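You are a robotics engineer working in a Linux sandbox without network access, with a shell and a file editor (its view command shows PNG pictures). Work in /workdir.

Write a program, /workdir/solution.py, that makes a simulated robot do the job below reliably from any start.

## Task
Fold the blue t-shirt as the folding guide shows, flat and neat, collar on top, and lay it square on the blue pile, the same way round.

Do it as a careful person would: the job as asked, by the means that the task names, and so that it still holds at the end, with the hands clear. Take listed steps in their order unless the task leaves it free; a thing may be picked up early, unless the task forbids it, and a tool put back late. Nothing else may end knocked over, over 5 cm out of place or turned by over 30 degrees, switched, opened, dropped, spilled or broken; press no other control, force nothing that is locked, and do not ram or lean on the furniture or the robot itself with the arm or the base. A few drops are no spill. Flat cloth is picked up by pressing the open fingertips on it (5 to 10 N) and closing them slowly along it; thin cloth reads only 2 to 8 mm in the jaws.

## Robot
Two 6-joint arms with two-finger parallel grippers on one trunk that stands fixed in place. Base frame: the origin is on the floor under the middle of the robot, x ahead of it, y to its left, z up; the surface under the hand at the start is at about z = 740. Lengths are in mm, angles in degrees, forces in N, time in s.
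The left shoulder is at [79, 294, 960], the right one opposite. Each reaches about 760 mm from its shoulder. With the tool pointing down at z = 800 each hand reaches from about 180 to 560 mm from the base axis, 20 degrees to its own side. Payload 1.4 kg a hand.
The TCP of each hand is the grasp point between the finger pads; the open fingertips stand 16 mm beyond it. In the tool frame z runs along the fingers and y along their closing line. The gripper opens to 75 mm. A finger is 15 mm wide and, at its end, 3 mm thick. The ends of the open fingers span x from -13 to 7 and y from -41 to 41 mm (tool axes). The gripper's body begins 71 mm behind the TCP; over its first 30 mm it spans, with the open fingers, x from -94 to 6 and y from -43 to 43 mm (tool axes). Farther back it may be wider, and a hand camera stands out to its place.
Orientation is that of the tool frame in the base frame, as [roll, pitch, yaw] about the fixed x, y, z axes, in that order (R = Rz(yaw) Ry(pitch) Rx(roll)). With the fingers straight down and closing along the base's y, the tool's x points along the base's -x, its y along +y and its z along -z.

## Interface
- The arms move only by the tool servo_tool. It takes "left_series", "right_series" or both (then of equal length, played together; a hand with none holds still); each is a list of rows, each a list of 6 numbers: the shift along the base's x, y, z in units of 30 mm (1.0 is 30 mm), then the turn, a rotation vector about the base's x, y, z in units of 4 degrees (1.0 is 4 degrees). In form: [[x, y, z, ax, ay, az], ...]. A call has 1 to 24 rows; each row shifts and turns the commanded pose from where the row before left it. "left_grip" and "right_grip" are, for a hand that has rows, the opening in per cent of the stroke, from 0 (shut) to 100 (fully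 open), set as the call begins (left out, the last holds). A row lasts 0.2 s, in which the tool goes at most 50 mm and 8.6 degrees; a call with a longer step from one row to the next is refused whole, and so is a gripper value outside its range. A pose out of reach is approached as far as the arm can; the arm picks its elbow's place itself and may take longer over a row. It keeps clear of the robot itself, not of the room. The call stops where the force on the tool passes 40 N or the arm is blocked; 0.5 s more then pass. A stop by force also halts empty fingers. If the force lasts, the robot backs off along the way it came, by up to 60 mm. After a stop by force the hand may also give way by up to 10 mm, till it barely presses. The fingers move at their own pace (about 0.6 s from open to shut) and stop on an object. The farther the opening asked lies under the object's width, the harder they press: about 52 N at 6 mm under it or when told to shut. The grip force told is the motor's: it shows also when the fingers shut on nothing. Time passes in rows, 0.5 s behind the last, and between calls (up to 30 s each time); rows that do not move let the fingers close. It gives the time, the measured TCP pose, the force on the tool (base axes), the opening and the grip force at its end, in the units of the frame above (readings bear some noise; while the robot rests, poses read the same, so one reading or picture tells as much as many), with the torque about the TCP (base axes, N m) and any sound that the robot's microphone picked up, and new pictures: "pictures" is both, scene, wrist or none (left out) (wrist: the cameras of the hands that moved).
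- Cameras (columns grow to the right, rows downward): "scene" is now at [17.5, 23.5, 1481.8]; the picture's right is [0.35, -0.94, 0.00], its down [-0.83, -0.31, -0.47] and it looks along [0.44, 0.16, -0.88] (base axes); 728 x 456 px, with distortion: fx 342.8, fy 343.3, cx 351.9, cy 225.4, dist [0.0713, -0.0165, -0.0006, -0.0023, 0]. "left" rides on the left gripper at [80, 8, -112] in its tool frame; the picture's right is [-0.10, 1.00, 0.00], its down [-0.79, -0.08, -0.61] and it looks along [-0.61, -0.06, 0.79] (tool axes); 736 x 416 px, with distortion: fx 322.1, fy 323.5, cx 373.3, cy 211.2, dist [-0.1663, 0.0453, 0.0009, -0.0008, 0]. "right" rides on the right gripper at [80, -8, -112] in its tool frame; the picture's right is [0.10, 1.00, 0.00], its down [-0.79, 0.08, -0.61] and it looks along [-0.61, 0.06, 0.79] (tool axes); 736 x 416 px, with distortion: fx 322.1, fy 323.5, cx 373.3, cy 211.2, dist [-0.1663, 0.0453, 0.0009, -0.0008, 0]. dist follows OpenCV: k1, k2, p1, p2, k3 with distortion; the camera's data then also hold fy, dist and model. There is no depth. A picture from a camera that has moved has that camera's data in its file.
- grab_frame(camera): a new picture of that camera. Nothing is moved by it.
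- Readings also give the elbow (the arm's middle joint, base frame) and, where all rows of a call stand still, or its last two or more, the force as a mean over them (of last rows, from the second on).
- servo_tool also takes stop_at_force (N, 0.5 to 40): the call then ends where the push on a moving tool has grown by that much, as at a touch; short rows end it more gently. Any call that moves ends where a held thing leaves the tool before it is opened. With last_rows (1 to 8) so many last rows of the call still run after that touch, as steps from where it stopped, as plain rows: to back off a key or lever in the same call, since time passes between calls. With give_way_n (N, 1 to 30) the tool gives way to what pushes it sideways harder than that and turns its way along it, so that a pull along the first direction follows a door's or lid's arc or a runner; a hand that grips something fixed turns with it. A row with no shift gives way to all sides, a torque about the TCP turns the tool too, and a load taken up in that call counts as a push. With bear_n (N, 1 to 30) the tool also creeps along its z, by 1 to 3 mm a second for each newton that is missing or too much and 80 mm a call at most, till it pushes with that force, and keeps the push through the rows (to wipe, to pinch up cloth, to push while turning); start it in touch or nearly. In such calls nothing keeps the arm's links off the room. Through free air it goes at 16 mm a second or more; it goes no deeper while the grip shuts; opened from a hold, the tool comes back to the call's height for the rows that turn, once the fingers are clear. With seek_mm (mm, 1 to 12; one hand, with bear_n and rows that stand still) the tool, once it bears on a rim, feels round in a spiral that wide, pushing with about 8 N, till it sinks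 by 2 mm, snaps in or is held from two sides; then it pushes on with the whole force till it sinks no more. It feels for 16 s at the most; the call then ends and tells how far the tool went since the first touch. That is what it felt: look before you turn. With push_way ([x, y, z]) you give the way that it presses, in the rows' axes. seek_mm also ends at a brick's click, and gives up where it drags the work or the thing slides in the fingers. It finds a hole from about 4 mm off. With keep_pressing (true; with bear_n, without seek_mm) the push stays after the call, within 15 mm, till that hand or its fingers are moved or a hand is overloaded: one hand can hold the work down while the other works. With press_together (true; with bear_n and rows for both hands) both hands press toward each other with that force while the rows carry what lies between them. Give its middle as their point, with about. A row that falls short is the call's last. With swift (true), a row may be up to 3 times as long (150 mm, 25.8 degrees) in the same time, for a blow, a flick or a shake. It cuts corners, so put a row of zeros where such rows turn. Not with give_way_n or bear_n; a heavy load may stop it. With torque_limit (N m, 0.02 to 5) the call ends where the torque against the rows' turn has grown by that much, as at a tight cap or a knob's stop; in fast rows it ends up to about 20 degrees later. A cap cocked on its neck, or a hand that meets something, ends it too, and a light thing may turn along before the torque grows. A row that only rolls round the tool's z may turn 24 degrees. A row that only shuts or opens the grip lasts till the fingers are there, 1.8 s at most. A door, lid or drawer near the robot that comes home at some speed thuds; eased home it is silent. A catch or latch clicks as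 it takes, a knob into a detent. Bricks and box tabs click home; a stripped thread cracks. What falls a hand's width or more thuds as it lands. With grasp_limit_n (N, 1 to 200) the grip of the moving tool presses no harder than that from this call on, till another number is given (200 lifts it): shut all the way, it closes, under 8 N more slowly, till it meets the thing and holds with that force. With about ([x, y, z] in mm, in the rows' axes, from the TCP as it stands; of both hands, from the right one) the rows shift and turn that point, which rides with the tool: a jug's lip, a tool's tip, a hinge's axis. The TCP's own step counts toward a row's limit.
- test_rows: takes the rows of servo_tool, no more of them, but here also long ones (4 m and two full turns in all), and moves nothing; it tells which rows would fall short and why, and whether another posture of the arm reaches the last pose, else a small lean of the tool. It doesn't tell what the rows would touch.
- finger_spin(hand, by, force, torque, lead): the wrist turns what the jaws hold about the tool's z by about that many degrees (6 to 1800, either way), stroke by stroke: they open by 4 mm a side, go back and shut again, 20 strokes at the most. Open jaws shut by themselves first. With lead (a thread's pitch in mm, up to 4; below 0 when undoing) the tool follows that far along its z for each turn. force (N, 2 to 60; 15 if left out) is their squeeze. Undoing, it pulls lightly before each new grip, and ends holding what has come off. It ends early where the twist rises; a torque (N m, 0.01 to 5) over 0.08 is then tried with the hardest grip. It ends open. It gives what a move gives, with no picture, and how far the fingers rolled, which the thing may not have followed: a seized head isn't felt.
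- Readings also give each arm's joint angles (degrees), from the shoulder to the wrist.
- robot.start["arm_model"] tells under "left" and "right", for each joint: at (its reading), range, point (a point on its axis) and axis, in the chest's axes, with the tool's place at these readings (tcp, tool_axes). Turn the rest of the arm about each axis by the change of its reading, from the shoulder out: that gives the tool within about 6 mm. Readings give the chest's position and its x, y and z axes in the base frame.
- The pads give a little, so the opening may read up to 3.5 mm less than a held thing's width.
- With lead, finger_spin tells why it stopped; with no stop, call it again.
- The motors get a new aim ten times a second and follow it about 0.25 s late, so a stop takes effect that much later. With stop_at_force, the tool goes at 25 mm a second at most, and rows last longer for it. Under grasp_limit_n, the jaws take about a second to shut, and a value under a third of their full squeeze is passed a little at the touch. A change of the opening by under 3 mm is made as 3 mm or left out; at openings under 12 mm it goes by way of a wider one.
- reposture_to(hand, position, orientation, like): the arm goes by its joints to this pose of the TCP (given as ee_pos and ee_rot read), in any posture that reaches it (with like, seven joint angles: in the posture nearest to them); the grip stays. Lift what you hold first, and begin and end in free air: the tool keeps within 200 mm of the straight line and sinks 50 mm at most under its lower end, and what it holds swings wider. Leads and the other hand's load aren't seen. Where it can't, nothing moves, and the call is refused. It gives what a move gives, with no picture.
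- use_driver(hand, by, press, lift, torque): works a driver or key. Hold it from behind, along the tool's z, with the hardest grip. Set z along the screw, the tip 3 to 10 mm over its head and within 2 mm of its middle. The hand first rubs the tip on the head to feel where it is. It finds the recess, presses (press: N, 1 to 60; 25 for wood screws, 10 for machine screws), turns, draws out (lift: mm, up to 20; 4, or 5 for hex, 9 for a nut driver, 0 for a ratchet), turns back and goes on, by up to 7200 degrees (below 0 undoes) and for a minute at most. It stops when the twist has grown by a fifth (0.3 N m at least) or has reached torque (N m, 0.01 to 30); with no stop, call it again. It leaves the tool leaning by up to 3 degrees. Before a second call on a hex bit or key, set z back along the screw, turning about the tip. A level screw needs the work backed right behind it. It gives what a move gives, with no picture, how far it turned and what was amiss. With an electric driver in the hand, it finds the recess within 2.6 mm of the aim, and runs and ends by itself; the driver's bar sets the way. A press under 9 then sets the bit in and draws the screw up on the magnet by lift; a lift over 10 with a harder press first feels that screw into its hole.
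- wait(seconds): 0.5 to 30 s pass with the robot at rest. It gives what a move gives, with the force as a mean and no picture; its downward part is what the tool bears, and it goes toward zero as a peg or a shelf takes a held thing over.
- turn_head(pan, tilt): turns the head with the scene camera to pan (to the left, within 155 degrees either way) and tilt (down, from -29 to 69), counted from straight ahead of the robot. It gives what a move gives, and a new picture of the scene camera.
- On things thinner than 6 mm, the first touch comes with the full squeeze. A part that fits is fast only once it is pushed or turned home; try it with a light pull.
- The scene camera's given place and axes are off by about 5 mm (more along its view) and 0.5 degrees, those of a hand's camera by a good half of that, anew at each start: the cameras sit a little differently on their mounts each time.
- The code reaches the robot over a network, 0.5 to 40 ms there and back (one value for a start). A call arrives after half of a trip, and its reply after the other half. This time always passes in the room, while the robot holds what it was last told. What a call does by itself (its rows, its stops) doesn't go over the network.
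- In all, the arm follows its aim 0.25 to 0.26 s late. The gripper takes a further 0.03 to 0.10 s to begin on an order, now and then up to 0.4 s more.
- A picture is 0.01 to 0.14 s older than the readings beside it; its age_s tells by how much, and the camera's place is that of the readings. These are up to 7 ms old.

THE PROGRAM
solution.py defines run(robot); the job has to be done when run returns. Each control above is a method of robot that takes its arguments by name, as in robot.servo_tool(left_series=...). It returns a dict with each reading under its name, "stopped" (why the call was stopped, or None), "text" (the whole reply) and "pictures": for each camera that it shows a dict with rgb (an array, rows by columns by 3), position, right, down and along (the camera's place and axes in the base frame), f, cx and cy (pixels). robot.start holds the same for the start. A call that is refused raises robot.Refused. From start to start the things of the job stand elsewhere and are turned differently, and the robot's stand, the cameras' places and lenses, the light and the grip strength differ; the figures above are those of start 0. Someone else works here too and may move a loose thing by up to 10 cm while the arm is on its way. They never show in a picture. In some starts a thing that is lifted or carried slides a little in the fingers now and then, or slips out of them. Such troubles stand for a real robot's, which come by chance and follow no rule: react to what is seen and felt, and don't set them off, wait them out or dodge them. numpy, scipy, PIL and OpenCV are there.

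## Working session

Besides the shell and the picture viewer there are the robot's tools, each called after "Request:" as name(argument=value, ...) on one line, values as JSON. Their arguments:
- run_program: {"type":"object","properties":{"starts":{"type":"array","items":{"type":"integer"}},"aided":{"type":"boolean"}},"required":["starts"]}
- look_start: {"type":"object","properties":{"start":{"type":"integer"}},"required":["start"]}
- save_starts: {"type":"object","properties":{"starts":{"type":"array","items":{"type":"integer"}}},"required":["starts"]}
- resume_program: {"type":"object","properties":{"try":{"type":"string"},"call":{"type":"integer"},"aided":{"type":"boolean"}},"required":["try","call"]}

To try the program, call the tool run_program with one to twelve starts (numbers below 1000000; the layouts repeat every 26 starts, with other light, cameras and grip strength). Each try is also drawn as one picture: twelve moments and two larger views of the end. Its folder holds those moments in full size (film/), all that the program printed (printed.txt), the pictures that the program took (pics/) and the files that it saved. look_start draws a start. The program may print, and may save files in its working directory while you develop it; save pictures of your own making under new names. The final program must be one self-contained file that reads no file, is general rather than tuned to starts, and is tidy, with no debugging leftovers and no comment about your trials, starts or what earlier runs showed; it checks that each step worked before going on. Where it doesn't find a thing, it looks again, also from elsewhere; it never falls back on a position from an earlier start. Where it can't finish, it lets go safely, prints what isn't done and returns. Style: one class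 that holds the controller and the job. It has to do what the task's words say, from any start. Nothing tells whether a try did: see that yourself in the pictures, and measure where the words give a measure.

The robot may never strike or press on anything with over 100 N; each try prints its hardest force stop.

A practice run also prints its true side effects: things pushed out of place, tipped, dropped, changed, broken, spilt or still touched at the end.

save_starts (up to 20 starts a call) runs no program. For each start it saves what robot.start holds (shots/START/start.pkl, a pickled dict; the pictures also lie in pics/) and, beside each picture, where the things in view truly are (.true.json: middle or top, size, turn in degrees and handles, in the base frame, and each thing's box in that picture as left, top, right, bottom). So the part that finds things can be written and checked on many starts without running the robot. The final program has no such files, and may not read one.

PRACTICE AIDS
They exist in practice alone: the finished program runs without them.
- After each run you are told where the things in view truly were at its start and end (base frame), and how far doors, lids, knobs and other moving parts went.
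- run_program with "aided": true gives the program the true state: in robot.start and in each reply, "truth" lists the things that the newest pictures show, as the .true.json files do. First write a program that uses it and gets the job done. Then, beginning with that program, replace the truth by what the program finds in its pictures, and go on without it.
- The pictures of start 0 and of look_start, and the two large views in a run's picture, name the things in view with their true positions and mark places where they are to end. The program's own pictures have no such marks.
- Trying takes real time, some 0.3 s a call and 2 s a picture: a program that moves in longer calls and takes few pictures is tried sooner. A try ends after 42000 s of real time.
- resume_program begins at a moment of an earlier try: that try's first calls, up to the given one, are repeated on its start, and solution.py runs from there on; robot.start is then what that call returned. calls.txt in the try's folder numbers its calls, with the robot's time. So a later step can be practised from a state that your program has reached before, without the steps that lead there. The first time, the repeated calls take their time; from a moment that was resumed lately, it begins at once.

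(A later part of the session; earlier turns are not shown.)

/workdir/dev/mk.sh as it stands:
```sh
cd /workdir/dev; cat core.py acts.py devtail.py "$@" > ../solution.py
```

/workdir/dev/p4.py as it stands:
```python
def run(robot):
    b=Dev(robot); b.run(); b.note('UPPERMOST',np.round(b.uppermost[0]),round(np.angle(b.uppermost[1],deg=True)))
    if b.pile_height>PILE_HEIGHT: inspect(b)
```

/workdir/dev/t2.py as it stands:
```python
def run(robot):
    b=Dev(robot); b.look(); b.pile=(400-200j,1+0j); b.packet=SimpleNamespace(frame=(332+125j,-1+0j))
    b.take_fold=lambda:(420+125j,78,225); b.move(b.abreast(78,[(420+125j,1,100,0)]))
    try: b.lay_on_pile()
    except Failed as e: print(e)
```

```bash
cd /workdir/dev; sh mk.sh t2.py && python3 fake.py 24 /workdir/runs/075_start758/pics/003_scene.png | tail -3; cp acts.py acts_v18.py; cp core.py core_v18.py; sh mk.sh p4.py
```

```text
the shirt did not come to lie square on the pile
time 26.69999999999999
```

Request:
run_program(starts=[949,946,953,942,941,938,903,944,932,900,923,952], aided=true)

```text
start 949: the program ran to its end; ended at 228 s after 173 calls; force stops 0; side effects: none; picture: runs/110_start949/film.png
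truly, at the start (base frame, mm): blue t-shirt middle [482.0, -13.0, 742.0], its own corners (two of the hem, then the upper outer ends) [[258.0, -190.0, 742.0], [242.0, 143.0, 742.0], [584.0, 245.0, 743.0], [608.0, -259.0, 743.0]], the middle of its top edge [684.0, -3.0, 742.0], 100% lying open; folded blue t-shirt middle [482.0, -486.0, 792.0], turned -83.0 degrees
truly, at the end (base frame, mm): blue t-shirt middle [468.0, -472.0, 816.0], its own corners (two of the hem, then the upper outer ends) [[562.0, -408.0, 807.0], [553.0, -514.0, 814.0], [496.0, -466.0, 811.0], [507.0, -529.0, 825.0]], the middle of its top edge [587.0, -464.0, 804.0], 29% lying open; folded blue t-shirt middle [480.0, -472.0, 792.0], turned -84.0 degrees; folded blue t-shirt middle [487.0, -471.0, 771.0], turned -84.0 degrees; folded blue t-shirt middle [491.0, -468.0, 750.0], turned -83.0 degrees

start 946: the program ran to its end; ended at 264 s after 185 calls; force stops 0; side effects: none; picture: runs/110_start946/film.png
truly, at the start (base frame, mm): blue t-shirt middle [424.0, 65.0, 742.0], its own corners (two of the hem, then the upper outer ends) [[218.0, -132.0, 742.0], [172.0, 198.0, 742.0], [503.0, 331.0, 743.0], [571.0, -169.0, 743.0]], the middle of its top edge [625.0, 93.0, 742.0], 100% lying open; folded blue t-shirt middle [292.0, -367.0, 792.0], turned -91.0 degrees; folded blue t-shirt middle [296.0, -374.0, 771.0], turned -89.0 degrees; folded blue t-shirt middle [301.0, -370.0, 750.0], turned -92.0 degrees; folding guide middle [743.0, -16.0, 873.0], turned -87.0 degrees
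truly, at the end (base frame, mm): blue t-shirt middle [296.0, -361.0, 816.0], its own corners (two of the hem, then the upper outer ends) [[389.0, -345.0, 807.0], [377.0, -403.0, 806.0], [326.0, -314.0, 816.0], [333.0, -424.0, 824.0]], the middle of its top edge [410.0, -369.0, 804.0], 27% lying open; folded blue t-shirt middle [312.0, -361.0, 792.0], turned -95.0 degrees; folded blue t-shirt middle [315.0, -371.0, 771.0], turned -94.0 degrees; folded blue t-shirt middle [320.0, -369.0, 750.0], turned -94.0 degrees

start 953: the program ran to its end; ended at 294 s after 211 calls; force stops 0; side effects: none; picture: runs/110_start953/film.png
truly, at the start (base frame, mm): blue t-shirt middle [426.0, 153.0, 742.0], its own corners (two of the hem, then the upper outer ends) [[191.0, -8.0, 742.0], [199.0, 325.0, 742.0], [547.0, 403.0, 743.0], [535.0, -102.0, 743.0]], the middle of its top edge [629.0, 148.0, 742.0], 100% lying open; folded blue t-shirt middle [330.0, -279.0, 792.0], turned -84.0 degrees; folded blue t-shirt middle [336.0, -280.0, 771.0], turned -83.0 degrees; folded blue t-shirt middle [342.0, -276.0, 750.0], turned -86.0 degrees
truly, at the end (base frame, mm): blue t-shirt middle [302.0, -288.0, 817.0], its own corners (two of the hem, then the upper outer ends) [[382.0, -261.0, 807.0], [349.0, -321.0, 807.0], [345.0, -248.0, 818.0], [353.0, -319.0, 806.0]], the middle of its top edge [429.0, -295.0, 804.0], 30% lying open; folded blue t-shirt middle [330.0, -285.0, 792.0], turned -90.0 degrees; folded blue t-shirt middle [337.0, -291.0, 771.0], turned -89.0 degrees; folded blue t-shirt middle [341.0, -288.0, 750.0], turned -89.0 degrees

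start 942: the program ran to its end; ended at 246 s after 179 calls; force stops 0; side effects: none; picture: runs/110_start942/film.png
truly, at the start (base frame, mm): blue t-shirt middle [492.0, -24.0, 742.0], its own corners (two of the hem, then the upper outer ends) [[278.0, -213.0, 742.0], [245.0, 119.0, 742.0], [582.0, 238.0, 743.0], [631.0, -264.0, 743.0]], the middle of its top edge [694.0, -4.0, 742.0], 100% lying open; folded blue t-shirt middle [490.0, -494.0, 792.0], turned -93.0 degrees; folded blue t-shirt middle [493.0, -503.0, 771.0], turned -92.0 degrees; folded blue t-shirt middle [499.0, -499.0, 750.0], turned -94.0 degrees
truly, at the end (base frame, mm): blue t-shirt middle [444.0, -459.0, 817.0], its own corners (two of the hem, then the upper outer ends) [[553.0, -452.0, 807.0], [485.0, -513.0, 812.0], [505.0, -441.0, 824.0], [465.0, -515.0, 821.0]], the middle of its top edge [568.0, -486.0, 804.0], 29% lying open; folded blue t-shirt middle [465.0, -472.0, 792.0], turned -103.0 degrees; folded blue t-shirt middle [467.0, -483.0, 771.0], turned -102.0 degrees; folded blue t-shirt middle [471.0, -483.0, 750.0], turned -102.0 degrees

start 941: the program ran to its end; ended at 274 s after 208 calls; force stops 0; side effects: none; picture: runs/110_start941/film.png
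truly, at the start (base frame, mm): blue t-shirt middle [442.0, -58.0, 742.0], its own corners (two of the hem, then the upper outer ends) [[219.0, -236.0, 742.0], [202.0, 96.0, 742.0], [543.0, 199.0, 743.0], [567.0, -301.0, 756.0]], the middle of its top edge [644.0, -48.0, 742.0], 100% lying open; folded blue t-shirt middle [490.0, -410.0, 792.0], turned -68.0 degrees; folded blue t-shirt middle [496.0, -417.0, 771.0], turned -67.0 degrees; folded blue t-shirt middle [499.0, -407.0, 750.0], turned -70.0 degrees
truly, at the end (base frame, mm): blue t-shirt middle [479.0, -423.0, 815.0], its own corners (two of the hem, then the upper outer ends) [[539.0, -346.0, 807.0], [556.0, -442.0, 808.0], [503.0, -381.0, 820.0], [528.0, -440.0, 818.0]], the middle of its top edge [601.0, -392.0, 804.0], 31% lying open; folded blue t-shirt middle [496.0, -415.0, 792.0], turned -72.0 degrees; folded blue t-shirt middle [505.0, -413.0, 771.0], turned -71.0 degrees; folded blue t-shirt middle [509.0, -411.0, 750.0], turned -72.0 degrees

start 938: the program ran to its end; ended at 272 s after 191 calls; force stops 0; side effects: none; picture: runs/110_start938/film.png
truly, at the start (base frame, mm): blue t-shirt middle [412.0, -55.0, 742.0], its own corners (two of the hem, then the upper outer ends) [[192.0, -237.0, 742.0], [169.0, 95.0, 742.0], [509.0, 204.0, 743.0], [543.0, -299.0, 743.0]], the middle of its top edge [614.0, -42.0, 742.0], 100% lying open; folded blue t-shirt middle [481.0, -470.0, 792.0], turned -91.0 degrees; folded blue t-shirt middle [484.0, -478.0, 771.0], turned -90.0 degrees
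truly, at the end (base frame, mm): blue t-shirt middle [467.0, -469.0, 817.0], its own corners (two of the hem, then the upper outer ends) [[536.0, -446.0, 805.0], [527.0, -513.0, 807.0], [529.0, -443.0, 823.0], [524.0, -511.0, 810.0]], the middle of its top edge [597.0, -472.0, 804.0], 30% lying open; folded blue t-shirt middle [491.0, -470.0, 792.0], turned -87.0 degrees; folded blue t-shirt middle [498.0, -473.0, 771.0], turned -86.0 degrees; folded blue t-shirt middle [502.0, -475.0, 750.0], turned -88.0 degrees

start 903: the program ran to its end; ended at 139 s after 103 calls; force stops 0; side effects: none; picture: runs/110_start903/film.png
truly, at the start (base frame, mm): blue t-shirt middle [444.0, -82.0, 742.0], its own corners (two of the hem, then the upper outer ends) [[209.0, -244.0, 742.0], [215.0, 89.0, 742.0], [563.0, 168.0, 743.0], [553.0, -337.0, 743.0]], the middle of its top edge [646.0, -86.0, 742.0], 100% lying open; folded blue t-shirt middle [329.0, -523.0, 792.0], turned -119.0 degrees; folded blue t-shirt middle [327.0, -528.0, 771.0], turned -118.0 degrees; folded blue t-shirt middle [334.0, -524.0, 750.0], turned -121.0 degrees
truly, at the end (base frame, mm): blue t-shirt middle [384.0, -62.0, 755.0], its own corners (two of the hem, then the upper outer ends) [[400.0, -98.0, 762.0], [400.0, 22.0, 787.0], [414.0, -118.0, 760.0], [455.0, -18.0, 764.0]], the middle of its top edge [538.0, -95.0, 742.0], 33% lying open; folded blue t-shirt middle [329.0, -523.0, 792.0], turned -119.0 degrees; folded blue t-shirt middle [327.0, -528.0, 771.0], turned -118.0 degrees; folded blue t-shirt middle [334.0, -524.0, 750.0], turned -121.0 degrees
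The job is not finished: the hands were stopped while carrying the shirt

start 944: the program ran to its end; ended at 254 s after 181 calls; force stops 0; side effects: none; picture: runs/110_start944/film.png
truly, at the start (base frame, mm): blue t-shirt middle [425.0, 12.0, 742.0], its own corners (two of the hem, then the upper outer ends) [[172.0, -121.0, 742.0], [219.0, 209.0, 742.0], [573.0, 245.0, 743.0], [503.0, -254.0, 743.0]], the middle of its top edge [625.0, -17.0, 742.0], 100% lying open; folded blue t-shirt middle [400.0, -483.0, 792.0], turned -119.0 degrees; folded blue t-shirt middle [398.0, -487.0, 771.0], turned -118.0 degrees; folded blue t-shirt middle [405.0, -483.0, 750.0], turned -120.0 degrees
truly, at the end (base frame, mm): blue t-shirt middle [372.0, -465.0, 818.0], its own corners (two of the hem, then the upper outer ends) [[477.0, -474.0, 807.0], [410.0, -542.0, 806.0], [434.0, -436.0, 819.0], [378.0, -537.0, 820.0]], the middle of its top edge [474.0, -534.0, 804.0], 28% lying open; folded blue t-shirt middle [390.0, -473.0, 792.0], turned -125.0 degrees; folded blue t-shirt middle [388.0, -476.0, 771.0], turned -124.0 degrees; folded blue t-shirt middle [393.0, -478.0, 750.0], turned -122.0 degrees

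start 932: the program ran to its end; ended at 299 s after 228 calls; force stops 0; side effects: none; picture: runs/110_start932/film.png
truly, at the start (base frame, mm): blue t-shirt middle [492.0, -5.0, 742.0], its own corners (two of the hem, then the upper outer ends) [[291.0, -208.0, 742.0], [235.0, 120.0, 742.0], [562.0, 263.0, 743.0], [647.0, -234.0, 743.0]], the middle of its top edge [691.0, 30.0, 742.0], 100% lying open
truly, at the end (base frame, mm): blue t-shirt middle [434.0, -393.0, 816.0], its own corners (two of the hem, then the upper outer ends) [[540.0, -416.0, 807.0], [482.0, -477.0, 807.0], [495.0, -366.0, 828.0], [429.0, -454.0, 816.0]], the middle of its top edge [522.0, -471.0, 804.0], 28% lying open; folded blue t-shirt middle [444.0, -404.0, 792.0], turned -131.0 degrees; folded blue t-shirt middle [443.0, -407.0, 771.0], turned -129.0 degrees; folded blue t-shirt middle [446.0, -406.0, 750.0], turned -128.0 degrees

start 900: the program ran to its end; ended at 224 s after 172 calls; force stops 0; side effects: none; picture: runs/110_start900/film.png
truly, at the start (base frame, mm): blue t-shirt middle [464.0, 58.0, 742.0], its own corners (two of the hem, then the upper outer ends) [[225.0, -100.0, 742.0], [238.0, 233.0, 742.0], [588.0, 305.0, 743.0], [568.0, -199.0, 743.0]], the middle of its top edge [666.0, 50.0, 742.0], 100% lying open; folded blue t-shirt middle [330.0, -466.0, 792.0], turned -81.0 degrees; folded blue t-shirt middle [336.0, -467.0, 771.0], turned -80.0 degrees; folded blue t-shirt middle [341.0, -461.0, 750.0], turned -83.0 degrees
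truly, at the end (base frame, mm): blue t-shirt middle [314.0, -462.0, 817.0], its own corners (two of the hem, then the upper outer ends) [[400.0, -416.0, 807.0], [407.0, -488.0, 811.0], [372.0, -409.0, 824.0], [338.0, -501.0, 811.0]], the middle of its top edge [425.0, -433.0, 804.0], 27% lying open; folded blue t-shirt middle [328.0, -457.0, 792.0], turned -86.0 degrees; folded blue t-shirt middle [335.0, -458.0, 771.0], turned -86.0 degrees; folded blue t-shirt middle [340.0, -455.0, 750.0], turned -83.0 degrees

start 923: the program ran to its end; ended at 237 s after 176 calls; force stops 0; side effects: none; picture: runs/110_start923/film.png
truly, at the start (base frame, mm): blue t-shirt middle [482.0, -13.0, 742.0], its own corners (two of the hem, then the upper outer ends) [[258.0, -190.0, 742.0], [242.0, 143.0, 742.0], [584.0, 245.0, 743.0], [608.0, -259.0, 743.0]], the middle of its top edge [684.0, -3.0, 742.0], 100% lying open; folded blue t-shirt middle [482.0, -486.0, 792.0], turned -83.0 degrees; folded blue t-shirt middle [489.0, -487.0, 771.0], turned -82.0 degrees; folded blue t-shirt middle [494.0, -481.0, 750.0], turned -85.0 degrees
truly, at the end (base frame, mm): blue t-shirt middle [469.0, -490.0, 816.0], its own corners (two of the hem, then the upper outer ends) [[572.0, -429.0, 806.0], [543.0, -540.0, 813.0], [512.0, -472.0, 820.0], [540.0, -540.0, 815.0]], the middle of its top edge [584.0, -494.0, 804.0], 29% lying open; folded blue t-shirt middle [481.0, -491.0, 792.0], turned -89.0 degrees; folded blue t-shirt middle [488.0, -495.0, 771.0], turned -88.0 degrees; folded blue t-shirt middle [491.0, -492.0, 750.0], turned -87.0 degrees

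start 952: the program ran to its end; ended at 257 s after 197 calls; force stops 0; side effects: none; picture: runs/110_start952/film.png
truly, at the start (base frame, mm): blue t-shirt middle [464.0, 58.0, 742.0], its own corners (two of the hem, then the upper outer ends) [[225.0, -100.0, 742.0], [238.0, 233.0, 742.0], [588.0, 305.0, 743.0], [568.0, -199.0, 743.0]], the middle of its top edge [666.0, 50.0, 742.0], 100% lying open; folded blue t-shirt middle [330.0, -466.0, 792.0], turned -81.0 degrees; folded blue t-shirt middle [336.0, -467.0, 771.0], turned -80.0 degrees; folded blue t-shirt middle [341.0, -461.0, 750.0], turned -83.0 degrees
truly, at the end (base frame, mm): blue t-shirt middle [307.0, -477.0, 817.0], its own corners (two of the hem, then the upper outer ends) [[390.0, -409.0, 813.0], [399.0, -541.0, 804.0], [367.0, -420.0, 823.0], [338.0, -516.0, 824.0]], the middle of its top edge [416.0, -457.0, 804.0], 26% lying open; folded blue t-shirt middle [326.0, -469.0, 792.0], turned -86.0 degrees; folded blue t-shirt middle [333.0, -469.0, 771.0], turned -86.0 degrees; folded blue t-shirt middle [337.0, -466.0, 750.0], turned -83.0 degrees
```

```bash
cd /workdir; ls runs | tail -15; tail -30 runs/110_start903/log.txt | cut -c1-260; tail -8 runs/110_start903/calls.txt | cut -c1-300
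```

```text
108_start966
108_start992
109_start949
110_start900
110_start903
110_start923
110_start932
110_start938
110_start941
110_start942
110_start944
110_start946
110_start949
110_start952
110_start953
89 touch l t 121.3 [249.3 -13.7 764.8] off [ 1.5 -0.4  2.3] F [0.9, 0.7, 4.2] cop 6 w 36.4  
89 touch r t 121.3 [ 246.2 -142.1  764.8] off [ 2.   2.  -4.3] F [-0.6, 0.1, 2.0] cop - w 36.1  
90 touch l t 122.1 [250.  -14.7 763.6] off [ 2.2 -1.4  3. ] F [-1.1, 3.2, 10.8] cop 12 w 36.4  
90 touch r t 122.1 [ 246.4 -141.5  762. ] off [ 2.2  2.6 -4.4] F [1.0, 1.0, 1.8] cop - w 36.1  
91 touch r t 122.8 [ 246.3 -141.4  759.1] off [ 2.1  2.7 -4.6] F [-0.3, 0.9, 1.4] cop - w 36.1  
92 touch r t 123.6 [ 246.7 -141.2  756.7] off [ 2.5  2.9 -4.1] F [-1.2, -1.9, 6.8] cop 2 w 36.1  
locate left (1+3j) 0.95 offset [-14.  -10.    5.6]
locate right (-9+5j) 0.98 offset [-17.    3.   -7.1]
93 pinch l t 124.7 [248.8 -12.1 764.4] off [1.  1.2 1. ] F [0.4, -0.6, 1.6] cop - w 36.4  
93 pinch r t 124.7 [ 246.6 -140.5  764.6] off [ 2.4  3.6 -5. ] F [-0.2, 0.1, 2.1] cop - w 36.1  
94 touch l t 125.5 [250.2 -12.5 760.8] off [2.4 0.8 0.2] F [-1.5, 0.0, 6.7] cop 13 w 36.4  
94 touch r t 125.5 [ 247.2 -140.5  761.1] off [ 3.   3.6 -5.9] F [-0.5, 0.8, 2.8] cop - w 36.1  
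95 touch r t 126.2 [ 247.7 -140.4  760. ] off [ 3.5  3.7 -4.6] F [-1.3, -3.4, 11.4] cop 4 w 36.1  
96 pinch.press l t 127.6 [270.1 -18.8 759.8] off [ 4.3 -5.   0.2] F [-2.7, 4.0, 13.7] cop 8 w 3.1  
96 pinch.press r t 127.6 [ 268.8 -137.1  761.3] off [ 6.6  7.5 -3. ] F [-0.4, -0.5, 5.0] cop -5 w 1.1  
97 take_end l t 128.6 [269.9 -10.9 783.2] off [ 0.5  2.2 -4.7] F [0.5, -1.3, -2.3] cop - w 2.8  
97 take_end r t 128.6 [ 269.  -139.2  789.1] off [3.3 1.5 1.3] F [-0.6, 0.5, -1.7] cop - w 1.1  
98 fold_hem.carry l t 130.5 [237.3  -9.3 947.9] off [ 0.6  0.  -5. ] F [0.3, 0.8, -1.1] cop - w 2.8  
98 fold_hem.carry r t 130.5 [ 234.9 -138.1  952.5] off [ 2.   4.5 -0.4] F [0.4, -1.0, -2.8] cop - w 0.0  
99 look {'centre': [358.0, -69.0, 791.0], 'corners': [[201.0, -132.0, 932.0], [518.0, -170.0, 745.0], [546.0, -10.0, 746.0], [233.0, 10.0, 930.0]], 'top_z': 946.0, 'own_corners': [[207.0, -67.0, 929.0], [217.0, -50.0, 931.0], [416.0, -121.0, 760.0], [453.0, -1
pile 327,-536 -30deg False
100 fold_hem.carry l t 132.7 [358.  -16.5 949.5] off [-134.7    8.7  163.1] F [-0.5, 0.5, -0.5] cop - w 2.8 stopped in row 5 (right hand): the held thing left the tool; the commanded pose is now the measured one 
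100 fold_hem.carry r t 132.7 [ 350.2 -149.7  952. ] off [-136.2   10.8  165.1] F [-1.0, 0.2, -0.6] cop - w 0.0 stopped in row 5 (right hand): the held thing left the tool; the commanded pose is now the measured one 
101 give_up l t 134.3 [358.4 -15.8 863.2] off [ 0.4  0.7 -0.5] F [0.0, -0.6, 1.2] cop - w 2.8  
101 give_up r t 134.3 [ 349.2 -151.4  863.9] off [-1.  -1.7  0.2] F [0.7, 0.4, 0.8] cop - w 0.0  
102 give_up.stay l t 135.2 [358.3 -15.6 863.2] off [ 0.3  0.9 -0.5] F [0.6, -0.3, 0.7] cop - w 29.7  
102 give_up.stay r t 135.2 [ 350.  -151.1  863.3] off [-0.2 -1.4 -0.4] F [-1.0, -0.4, -0.3] cop - w 30.0  
103 park l t 139.2 [260.6 469.4 949.2] off [ 0.6 -0.6 -0.8] F [2.0, 1.2, 0.8] cop - w 29.7  
103 park r t 139.2 [ 201.3 -601.7  951. ] off [ 1.3 -1.7  1. ] F [-1.6, 3.8, -0.9] cop - w 30.0  
UPPERMOST 0j 0
96 127.6 s servo_tool
97 128.6 s servo_tool
98 130.5 s servo_tool
99 130.6 s grab_frame
100 132.7 s servo_tool
101 134.3 s servo_tool
102 135.2 s servo_tool
103 139.2 s servo_tool
```

```bash
cd /workdir/dev; wc core.py acts.py; cat core.py
```

```text
  393  2619 21146 core.py
  596  4326 34825 acts.py
  989  6945 55971 total
"""Folds the blue t-shirt as the guide shows and lays it on the blue pile.

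Points on the table are complex numbers x + iy (mm). A frame is a pair (origin, heading): in the shirt's frame the real
part runs from the hem to the collar and the imaginary part to the left. Heights count from the table.
"""
from types import SimpleNamespace

import cv2
import numpy as np
from scipy.optimize import least_squares
from scipy.spatial import cKDTree
from scipy.spatial.transform import Rotation

TABLE = 740.0
FINGERTIP = 16.0                                    # beyond the TCP
NEAREST = 208.0                                     # the least x at which a hand works clear of the robot's base
HEM_X = 218.0                                       # the least x at which the hem can be taken
PILE_X = 310.0                                      # the least x at which the laid shirt keeps clear of that base
HANDS = ('left', 'right')
SIDE = {'left': 1, 'right': -1}
SHOULDER = {'left': 60 + 300j, 'right': 60 - 300j}
JOINTS = [0, 1, 3, 4, 5, 6]                         # the third of the seven readings is no joint
CAMERA = np.array([80, 0, -112])                    # the parts of a hand that stand out most, in the tool's frame
WRIST = np.array([-44, 0, -130])

# The left half of the spread shirt, from the hem's corner round the sleeve to the middle of the collar.
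BODY = [165j, 261 + 165j, 250 + 204j, 333 + 256j, 342 + 253j, 394 + 166j]
COLLAR = [429 + 78j, 444 + 54j, 433 + 28j, 430]
# The left half of a folded shirt, from its middle.
FOLDED = [-115, -113 + 80j, -100 + 89j, 84 + 89j, 104 + 51j, 93 + 26j, 90]
PILE_HEIGHT = 60.0
PACKET = 222 + 182j                                 # the folded shirt's length and width
PIVOT = -22 + 7j                                    # where on it a hand takes all its layers along best
HEM_CREASE = 83                                     # the aims for the side folds, from the shirt's middle line
SLEEVE_CREASE = 91
PRINT_LEAD = 20                                     # how much nearer to the collar its print lies than on the pile
LAID_END = -90                                      # where the hands end on the pile, from its middle
HEM_END = 367                                       # where the hands end with the hem, from where it lay


class Failed(Exception):
    """A step that could not be done."""


def turn(degrees):
    return np.exp(1j * np.radians(degrees))


def unit(z):
    return z / abs(z)


def out_of(frame, points):
    return frame[0] + frame[1] * points


def into(frame, points):
    return (points - frame[0]) / frame[1]


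def xy(points):
    return np.stack([np.real(points), np.imag(points)], -1)


def lifted(points, height):
    return np.stack(np.broadcast_arrays(np.real(points), np.imag(points), TABLE + height), -1)


def ring(left, right):
    return np.r_[left, np.conj(right)[::-1]]


def along(polygon, step=1.0):
    """Points all round a closed polygon."""
    return np.concatenate([np.linspace(a, b, max(1, int(abs(b - a) / step)), endpoint=False)
                           for a, b in zip(polygon, np.roll(polygon, -1))])


def disc(radius):
    return cv2.getStructuringElement(cv2.MORPH_ELLIPSE, (2 * int(round(radius)) + 1,) * 2)


def pose(tip, height, heading, lean=0j):
    """The TCP's pose with the fingertips at a place. The fingers close across the heading; lean tells where to and by
    how many degrees they point away from straight down."""
    rotation = (Rotation.from_rotvec([np.imag(lean), -np.real(lean), 0], degrees=True)
                * Rotation.from_rotvec([0, 0, np.angle(heading)])).as_matrix() @ np.diag([-1.0, 1.0, -1.0])
    return lifted(tip, height) - FINGERTIP * rotation[:, 2], rotation


def parts(position, rotation):
    """The tip, height, heading and lean of a pose."""
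    tip, fingers = position + FINGERTIP * rotation[:, 2], rotation[:, 2]
    lean = np.degrees(np.arctan2(np.hypot(*fingers[:2]), -fingers[2])) * np.exp(1j * np.arctan2(fingers[1], fingers[0]))
    roll = pose(0j, 0, 1, lean)[1].T @ rotation
    return complex(*tip[:2]), tip[2] - TABLE, complex(roll[0, 0], -roll[1, 0]), lean


class ShirtFolder:
    def __init__(self, robot):
        self.robot = robot
        self.state = robot.start
        self.offset = {hand: np.zeros(3) for hand in HANDS}     # a hand's reading less its place as the head sees it
        self.aim = {hand: self.measured(hand) for hand in HANDS}
        self.arms = {hand: {key: np.array(value) for key, value in robot.start['arm_model'][hand].items()}
                     for hand in HANDS}
        self.chest = np.array([0.0, 0.0, robot.start['chest position'][2]])
        self.scene = self.shirt = self.packet = self.pile = None
        self.home = None                            # the pile's own place, once it has been moved
        self.pile_height = PILE_HEIGHT
        self.uppermost = 0j, 1                      # the frame of the pile's uppermost shirt in the pile's frame
        self.halves = {1: BODY, -1: BODY}           # each half's outline; None while it is being folded

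    # ---- the arms' geometry ----

    def forward(self, hand, angles):
        """The tool's position and rotation, and a point on and the direction of each joint's axis."""
        arm = self.arms[hand]
        rotation, shift, points, axes = np.eye(3), self.chest - self.offset[hand], [], []
        turns = Rotation.from_rotvec(arm['axis'][JOINTS] * (angles - arm['at'][JOINTS])[:, None], degrees=True)
        for point, axis, step in zip(arm['point'][JOINTS], arm['axis'][JOINTS], turns.as_matrix()):
            points.append(rotation @ point + shift)
            axes.append(rotation @ axis)
            shift = shift + rotation @ (point - step @ point)
            rotation = rotation @ step
        return rotation @ arm['tcp'] + shift, rotation @ arm['tool_axes'].T, np.array(points), np.array(axes)

    def solve(self, hand, poses):
        """The joint angles at the last of these poses, or None if one of them is out of easy reach."""
        low, high = self.arms[hand]['range'][JOINTS].T + np.array([[3], [-3]])
        low[2] = 20
        bearing = np.angle(complex(*poses[0][0][:2]) - SHOULDER[hand], deg=True)
        angles = np.array([-SIDE[hand] * bearing, 40, 100, 40, 90, 0])
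        for position, rotation in poses:
            for _ in range(25):
                p, r, points, axes = self.forward(hand, angles)
                error = np.r_[position - p, 200 * Rotation.from_matrix(rotation @ r.T).as_rotvec()]
                if np.linalg.norm(error) < 0.5:
                    break
                jacobian = np.vstack([np.cross(axes, p - points).T, 200 * axes.T])
                step = np.degrees(np.linalg.solve(jacobian.T @ jacobian + 100 * np.eye(6), jacobian.T @ error))
                angles = np.clip(angles + step * min(1, 25 / np.abs(step).max()), low, high)
            else:
                return None
        return angles

    def swing(self, hand, goal, start=None, steps=4):
        """Poses that lead evenly, by the joints, to a goal, from a start or else from where the hand is."""
        a, b = self.solve(hand, [start or self.aim[hand]]), self.solve(hand, [goal])
        if a is None or b is None:
            return [goal] * steps
        return [self.forward(hand, a + (b - a) * i / steps)[:2] for i in range(1, steps)] + [goal]

    def easy(self, hand, tip, height, heading, lean=0j):
        """That pose, leaning or else turned away from the shoulder as much more as the arm's reach asks for."""
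        outward = unit(tip - SHOULDER[hand])
        sense = np.sign((outward / heading).imag)
        for extra in range(0, 81, 5):
            for stance in (heading, lean + extra * outward), (heading * turn(sense * min(extra, 30)), lean):
                if self.solve(hand, [pose(tip + 10 * outward, height, *stance)]) is not None:
                    return pose(tip, height, *stance)
        return pose(tip, height, heading, lean)

    # ---- motion ----

    def measured(self, hand):
        return (self.state[hand + '_ee_pos'] - self.offset[hand],
                Rotation.from_euler('xyz', self.state[hand + '_ee_rot'], degrees=True).as_matrix())

    def lag(self, hand):
        return self.measured(hand)[0] - self.aim[hand][0]

    def correct(self, hand, error):
        self.offset[hand] = self.offset[hand] + error
        self.aim[hand] = self.aim[hand][0] - error, self.aim[hand][1]

    def holds(self, hands, least=0.9):
        return all(least < self.state[hand + '_gripper_width'] < 9.5 for hand in hands)

    def shifted(self, hand, shift=0j, rise=0):
        return self.aim[hand][0] + np.r_[xy(shift), rise], self.aim[hand][1]

    def move(self, paths, speed=245, rest=0, opening=None, pictures='none', **options):
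        """Leads the hands through their poses together. Tells whether they got to the end."""
        rows, aim = {hand: [] for hand in paths}, dict(self.aim)
        for goals in zip(*paths.values()):
            steps = [np.r_[p - aim[hand][0], Rotation.from_matrix(r @ aim[hand][1].T).as_rotvec(degrees=True)]
                     for hand, (p, r) in zip(paths, goals)]
            seconds = max(max(np.linalg.norm(s[:3]) / speed, np.linalg.norm(s[3:]) / 42) for s in steps)
            count = max(1, int(np.ceil(seconds / 0.2)))
            for hand, step, goal in zip(paths, steps, goals):
                rows[hand] += [list(step / count / [30, 30, 30, 4, 4, 4])] * count
                aim[hand] = goal
        if opening is not None:
            options.update({hand + '_grip': opening / 0.75 for hand in paths})
        rows = {hand + '_series': series + [[0] * 6] * rest for hand, series in rows.items()}
        total = len(next(iter(rows.values())))
        for first in range(0, total, 24):
            self.servo(pictures=pictures if first + 24 >= total else 'none', **options,
                       **{name: series[first:first + 24] for name, series in rows.items()})
            if self.state['stopped'] or 'out of reach' in self.state['text']:
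                self.aim.update({hand: self.measured(hand) for hand in paths})
                return False
        self.aim = aim
        return True

    def servo(self, **arguments):
        self.state = self.robot.servo_tool(**arguments)

    def stay(self, hands, rows, **options):
        return self.move({hand: [self.aim[hand]] for hand in hands}, rest=rows - 1, **options)

    def park(self, hands=HANDS):
        """Takes the hands up and aside, out of the head's view of the work; singly, if they are in each other's way."""
        places = {'left': pose(260 + 470j, 194, turn(20)), 'right': pose(200 - 600j, 194, turn(-30))}
        for group in [hands] + [[hand] for hand in hands[::-1]] + [hands]:
            paths = {}
            for hand in group:
                tip, height, heading, lean = parts(*self.aim[hand])
                up = self.easy(hand, tip, max(height, 130), heading, lean)
                paths[hand] = [up] + self.swing(hand, places[hand], up)
            if self.move(paths) and len(group) == len(hands):
                self.aim.update({hand: self.measured(hand) for hand in hands if np.linalg.norm(self.lag(hand)[:2]) > 7})
                return
        raise Failed('an arm cannot be taken aside')

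    # ---- seeing ----

    @staticmethod
    def project(picture, points):
        rays = points - picture['position']
        depth = np.maximum(rays @ picture['along'], 1e-3)
        x, y = rays @ picture['right'] / depth, rays @ picture['down'] / depth
        k1, k2, p1, p2, k3 = picture['dist']
        r2 = x * x + y * y
        gain = 1 + r2 * (k1 + r2 * (k2 + r2 * k3))
        column = picture['f'] * (x * gain + 2 * p1 * x * y + p2 * (r2 + 2 * x * x)) + picture['cx']
        row = picture['fy'] * (y * gain + p1 * (r2 + 2 * y * y) + 2 * p2 * x * y) + picture['cy']
        return [np.where(r2 < 3, value, -1e4).astype(np.float32) for value in (column, row)]

    def view(self, picture, height, corner=120 - 760j, size=760 + 1320j, grain=1.5):
        """A picture laid onto a level plane, with masks of blue cloth and bare table and the edge between them."""
        def blueness(image):
            return (image[..., 2] - image[..., 0]) / (image.sum(-1) + 15)

        grid = corner + np.arange(0, size.real, grain)[:, None] + 1j * np.arange(0, size.imag, grain)
        column, row = self.project(picture, lifted(grid, height))
        image = cv2.GaussianBlur(picture['rgb'].astype(np.float32), (0, 0), 0.7)
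        counts, levels = np.histogram(blueness(image), np.arange(0.11, 0.4, 0.01))
        cloth_level = levels[counts.argmax()] + 0.005 if counts.max() > 300 else 0.2
        inside = (column > 1) & (row > 1) & (column < image.shape[1] - 2) & (row < image.shape[0] - 2)
        image = cv2.remap(image, column, row, cv2.INTER_LINEAR)
        blue, light = blueness(image) - cloth_level, image.mean(-1)
        core = cv2.morphologyEx(np.uint8((blue > -0.11) & inside), cv2.MORPH_OPEN, disc(3 / grain))
        table = cv2.morphologyEx(np.uint8((blue < -0.285) & inside & (light > 35)), cv2.MORPH_OPEN, disc(2 / grain))
        cloth = np.uint8(blue > -0.21) & cv2.dilate(core, disc(4 / grain))
        rim = (cloth > cv2.erode(cloth, disc(1))) & (cv2.dilate(table, disc(6 / grain)) > 0)
        return SimpleNamespace(picture=picture, height=height, corner=corner, grain=grain, grid=grid, blue=blue,
                               light=light, cloth=cloth, table=table, edge=grid[rim])

    @staticmethod
    def fill(view, polygon):
        mask = np.zeros(view.cloth.shape, np.uint8)
        return cv2.fillPoly(mask, [np.int32(np.round(xy((polygon - view.corner) / view.grain)[:, ::-1]))], 1)

    @staticmethod
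    def sample(view, image, points):
        index = np.float32(xy(np.atleast_2d(points - view.corner) / view.grain))
        return cv2.remap(np.float32(image), index[..., 1], index[..., 0], cv2.INTER_LINEAR)

    @staticmethod
    def fit(edge, model, frame, reaches=(20, 12, 8, 5)):
        """Moves a frame till its model lies on the edge. Also gives the share of the model that has edge on it."""
        def moved(x):
            return frame[0] + complex(x[0], x[1]), frame[1] * turn(x[2] / 4)

        tree, x = cKDTree(xy(model)), np.zeros(3)
        for reach in reaches:
            near = edge[tree.query(xy(into(moved(x), edge)))[0] < reach]
            if len(near) < 20:
                return frame, 0.0
            x = least_squares(lambda x: np.r_[tree.query(xy(into(moved(x), near)))[0], 0.03 * x], x,
                              loss='soft_l1', f_scale=2, max_nfev=20).x
        return moved(x), np.mean(cKDTree(xy(into(moved(x), edge))).query(xy(model))[0] < 4)

    def search(self, view, outline, known, headings):
        """The frame in which an outline covers cloth best. known tells which places round the outline count."""
        grain, reach = 4 * view.grain, 340
        size, middle = int(reach / grain), complex(outline.real.max() + outline.real.min()) / 2
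        image = cv2.copyMakeBorder((np.float32(view.cloth) - view.table)[::4, ::4], *[size] * 4, cv2.BORDER_CONSTANT)
        steps = np.arange(-size, size + 1) * grain
        best = (-np.inf, None)
        for heading in headings:
            shape = np.zeros((2 * size + 1,) * 2, np.uint8)
            cv2.fillPoly(shape, [np.int32(np.round(xy((outline - middle) * heading / grain)[:, ::-1])) + size], 1)
            places = (steps[:, None] + 1j * steps) / heading + middle
            weight = (2.0 * shape - cv2.dilate(shape, disc(4))) * known(places)
            _, score, _, (j, i) = cv2.minMaxLoc(cv2.matchTemplate(image, np.float32(weight), cv2.TM_CCORR))
            if score > best[0]:
                best = score, (view.corner + grain * complex(i, j) - middle * heading, heading)
        return best[1]

    def find_print(self, view):
        """The frame of a folded shirt that lies face up, from the white words and the yellow bar under them."""
        solid = cv2.morphologyEx(view.cloth, cv2.MORPH_CLOSE, disc(20 / view.grain))
        marks = np.uint8(view.blue < -0.12) & cv2.erode(solid, disc(12 / view.grain))
        count, labels = cv2.connectedComponents(cv2.dilate(marks, disc(10 / view.grain)))
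        best = (0, None)
        headings = self.pile[1] * turn(np.arange(-60, 61, 3)) if self.pile else turn(np.arange(-180, 180, 3))
        for label in range(1, count):
            mark = (labels == label) & (marks > 0)
            points = view.grid[mark]
            if not 900 < len(points) * view.grain ** 2 < 6000:
                continue
            if best[1] is None and self.pile_height > PILE_HEIGHT and abs(points.mean() - self.pile[0]) < 100:
                ahead = into(self.pile, points).real        # by the upper word, should a ridge hide the bar
                best = 0, (points[ahead > ahead.max() - 30], self.pile[1], 13)
            blue = view.blue[mark]
            for heading in headings:
                local = into((points.mean(), heading), points)
                bar = local.real < np.percentile(local.real, 1) + 10
                score = bar.sum() * (blue[bar].mean() < blue[~bar].mean() + 0.03)
                if 65 < np.ptp(local.imag[bar]) < 105 and 50 < np.ptp(local.real) < 90 and score > best[0]:
                    best = score, (points[bar], heading, 65)
        if best[1] is None:
            return None
        line, heading, to_middle = best[1]
        heading = heading * np.sqrt(unit(-np.sum(((line - line.mean()) / heading) ** 2)))
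        return line.mean() + (to_middle - 5j) * heading, heading

    def pile_mask(self, view):
        """What the pile hides in a view."""
        eye = view.picture['position'] - [0, 0, TABLE]
        foot, outline = complex(*eye[:2]), out_of(self.pile, ring(FOLDED, FOLDED))
        rings = [foot + (outline - foot) * (eye[2] - view.height) / max(eye[2] - height, 10)
                 for height in (0, self.pile_height)]
        hull = cv2.convexHull(np.float32(xy(np.concatenate(rings))))[:, 0]
        return cv2.dilate(self.fill(view, hull[:, 0] + 1j * hull[:, 1]), disc(14 / view.grain))

    def look(self, height=3):
        """A new view of the table from the head, with the pile blanked out. Tells whether the pile was seen."""
        picture = self.robot.grab_frame(camera='scene')['pictures']['scene']
        seen = self.find_print(self.view(picture, self.pile_height, grain=2))
        if seen:
            self.pile = out_of(seen, into(self.uppermost, 0)), seen[1] / self.uppermost[1]
        view = self.scene = self.view(picture, height)
        if self.pile:
            pile = self.pile_mask(view)
            view.bare = view.cloth & (1 - pile)
            view.edge = view.edge[self.sample(view, pile, view.edge)[0] == 0]
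        return seen is not None

    def table_edge(self):
        """The x of the table's near edge."""
        table = (self.scene.table > 0) & (abs(self.scene.grid.imag) < 350)
        bright = self.scene.light > 0.7 * np.median(self.scene.light[table])
        return np.percentile(self.scene.grid.real[table & bright], 0.5)

    def find_shirt(self):
        """Finds the shirt's frame in the newest view, by those parts of its outline that are known."""
        def known(points):
            return np.all([(side * points.imag < 60) | (half is not None) for side, half in self.halves.items()], 0)

        outline = ring(*[list(self.halves[side] or [90j]) + COLLAR for side in (1, -1)])
        model = along(outline)
        model, share = model[known(model)], 0
        if self.shirt:
            frame, share = self.fit(self.scene.edge, model, self.shirt)
        if share < 0.7:
            headings = self.shirt[1] * turn(np.arange(-36, 37, 6)) if self.shirt else turn(np.arange(-180, 180, 6))
            other, better = self.fit(self.scene.edge, model, self.search(self.scene, outline, known, headings))
            if better > share:
                frame, share = other, better
        if share > 0.4:
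            self.shirt = frame
        return share

    def locate(self, hand, picture, point):
        """Matches a hand's picture with the head's round a point: the shift between them, and how well they agree."""
        def signed(view):
            return np.where(view.cloth, 1.0, -1.0 * cv2.dilate(view.table, disc(3)))

        size, slack = 60, 45
        near = self.view({**picture, 'position': picture['position'] - self.offset[hand]}, self.scene.height,
                         point - size * (1 + 1j), (2 * size + 0.5) * (1 + 1j), 1)
        bell = np.exp(-0.5 * (np.arange(-size, size + 1) / 30) ** 2)
        patch = np.float32(signed(near) * (1 - self.pile_mask(near)) * np.outer(bell, bell))
        steps = np.arange(-size - slack, size + slack + 1)
        far = self.sample(self.scene, signed(self.scene), point + steps[:, None] + 1j * steps)
        shifts = np.arange(-slack, slack + 1)[:, None] + 1j * np.arange(-slack, slack + 1)
        scores = cv2.matchTemplate(cv2.GaussianBlur(far, (0, 0), 1.5), patch, cv2.TM_CCORR) - 0.3 * abs(shifts) ** 2
        return -shifts.flat[scores.argmax()], scores.max() / max(np.abs(patch).sum(), 500)
```

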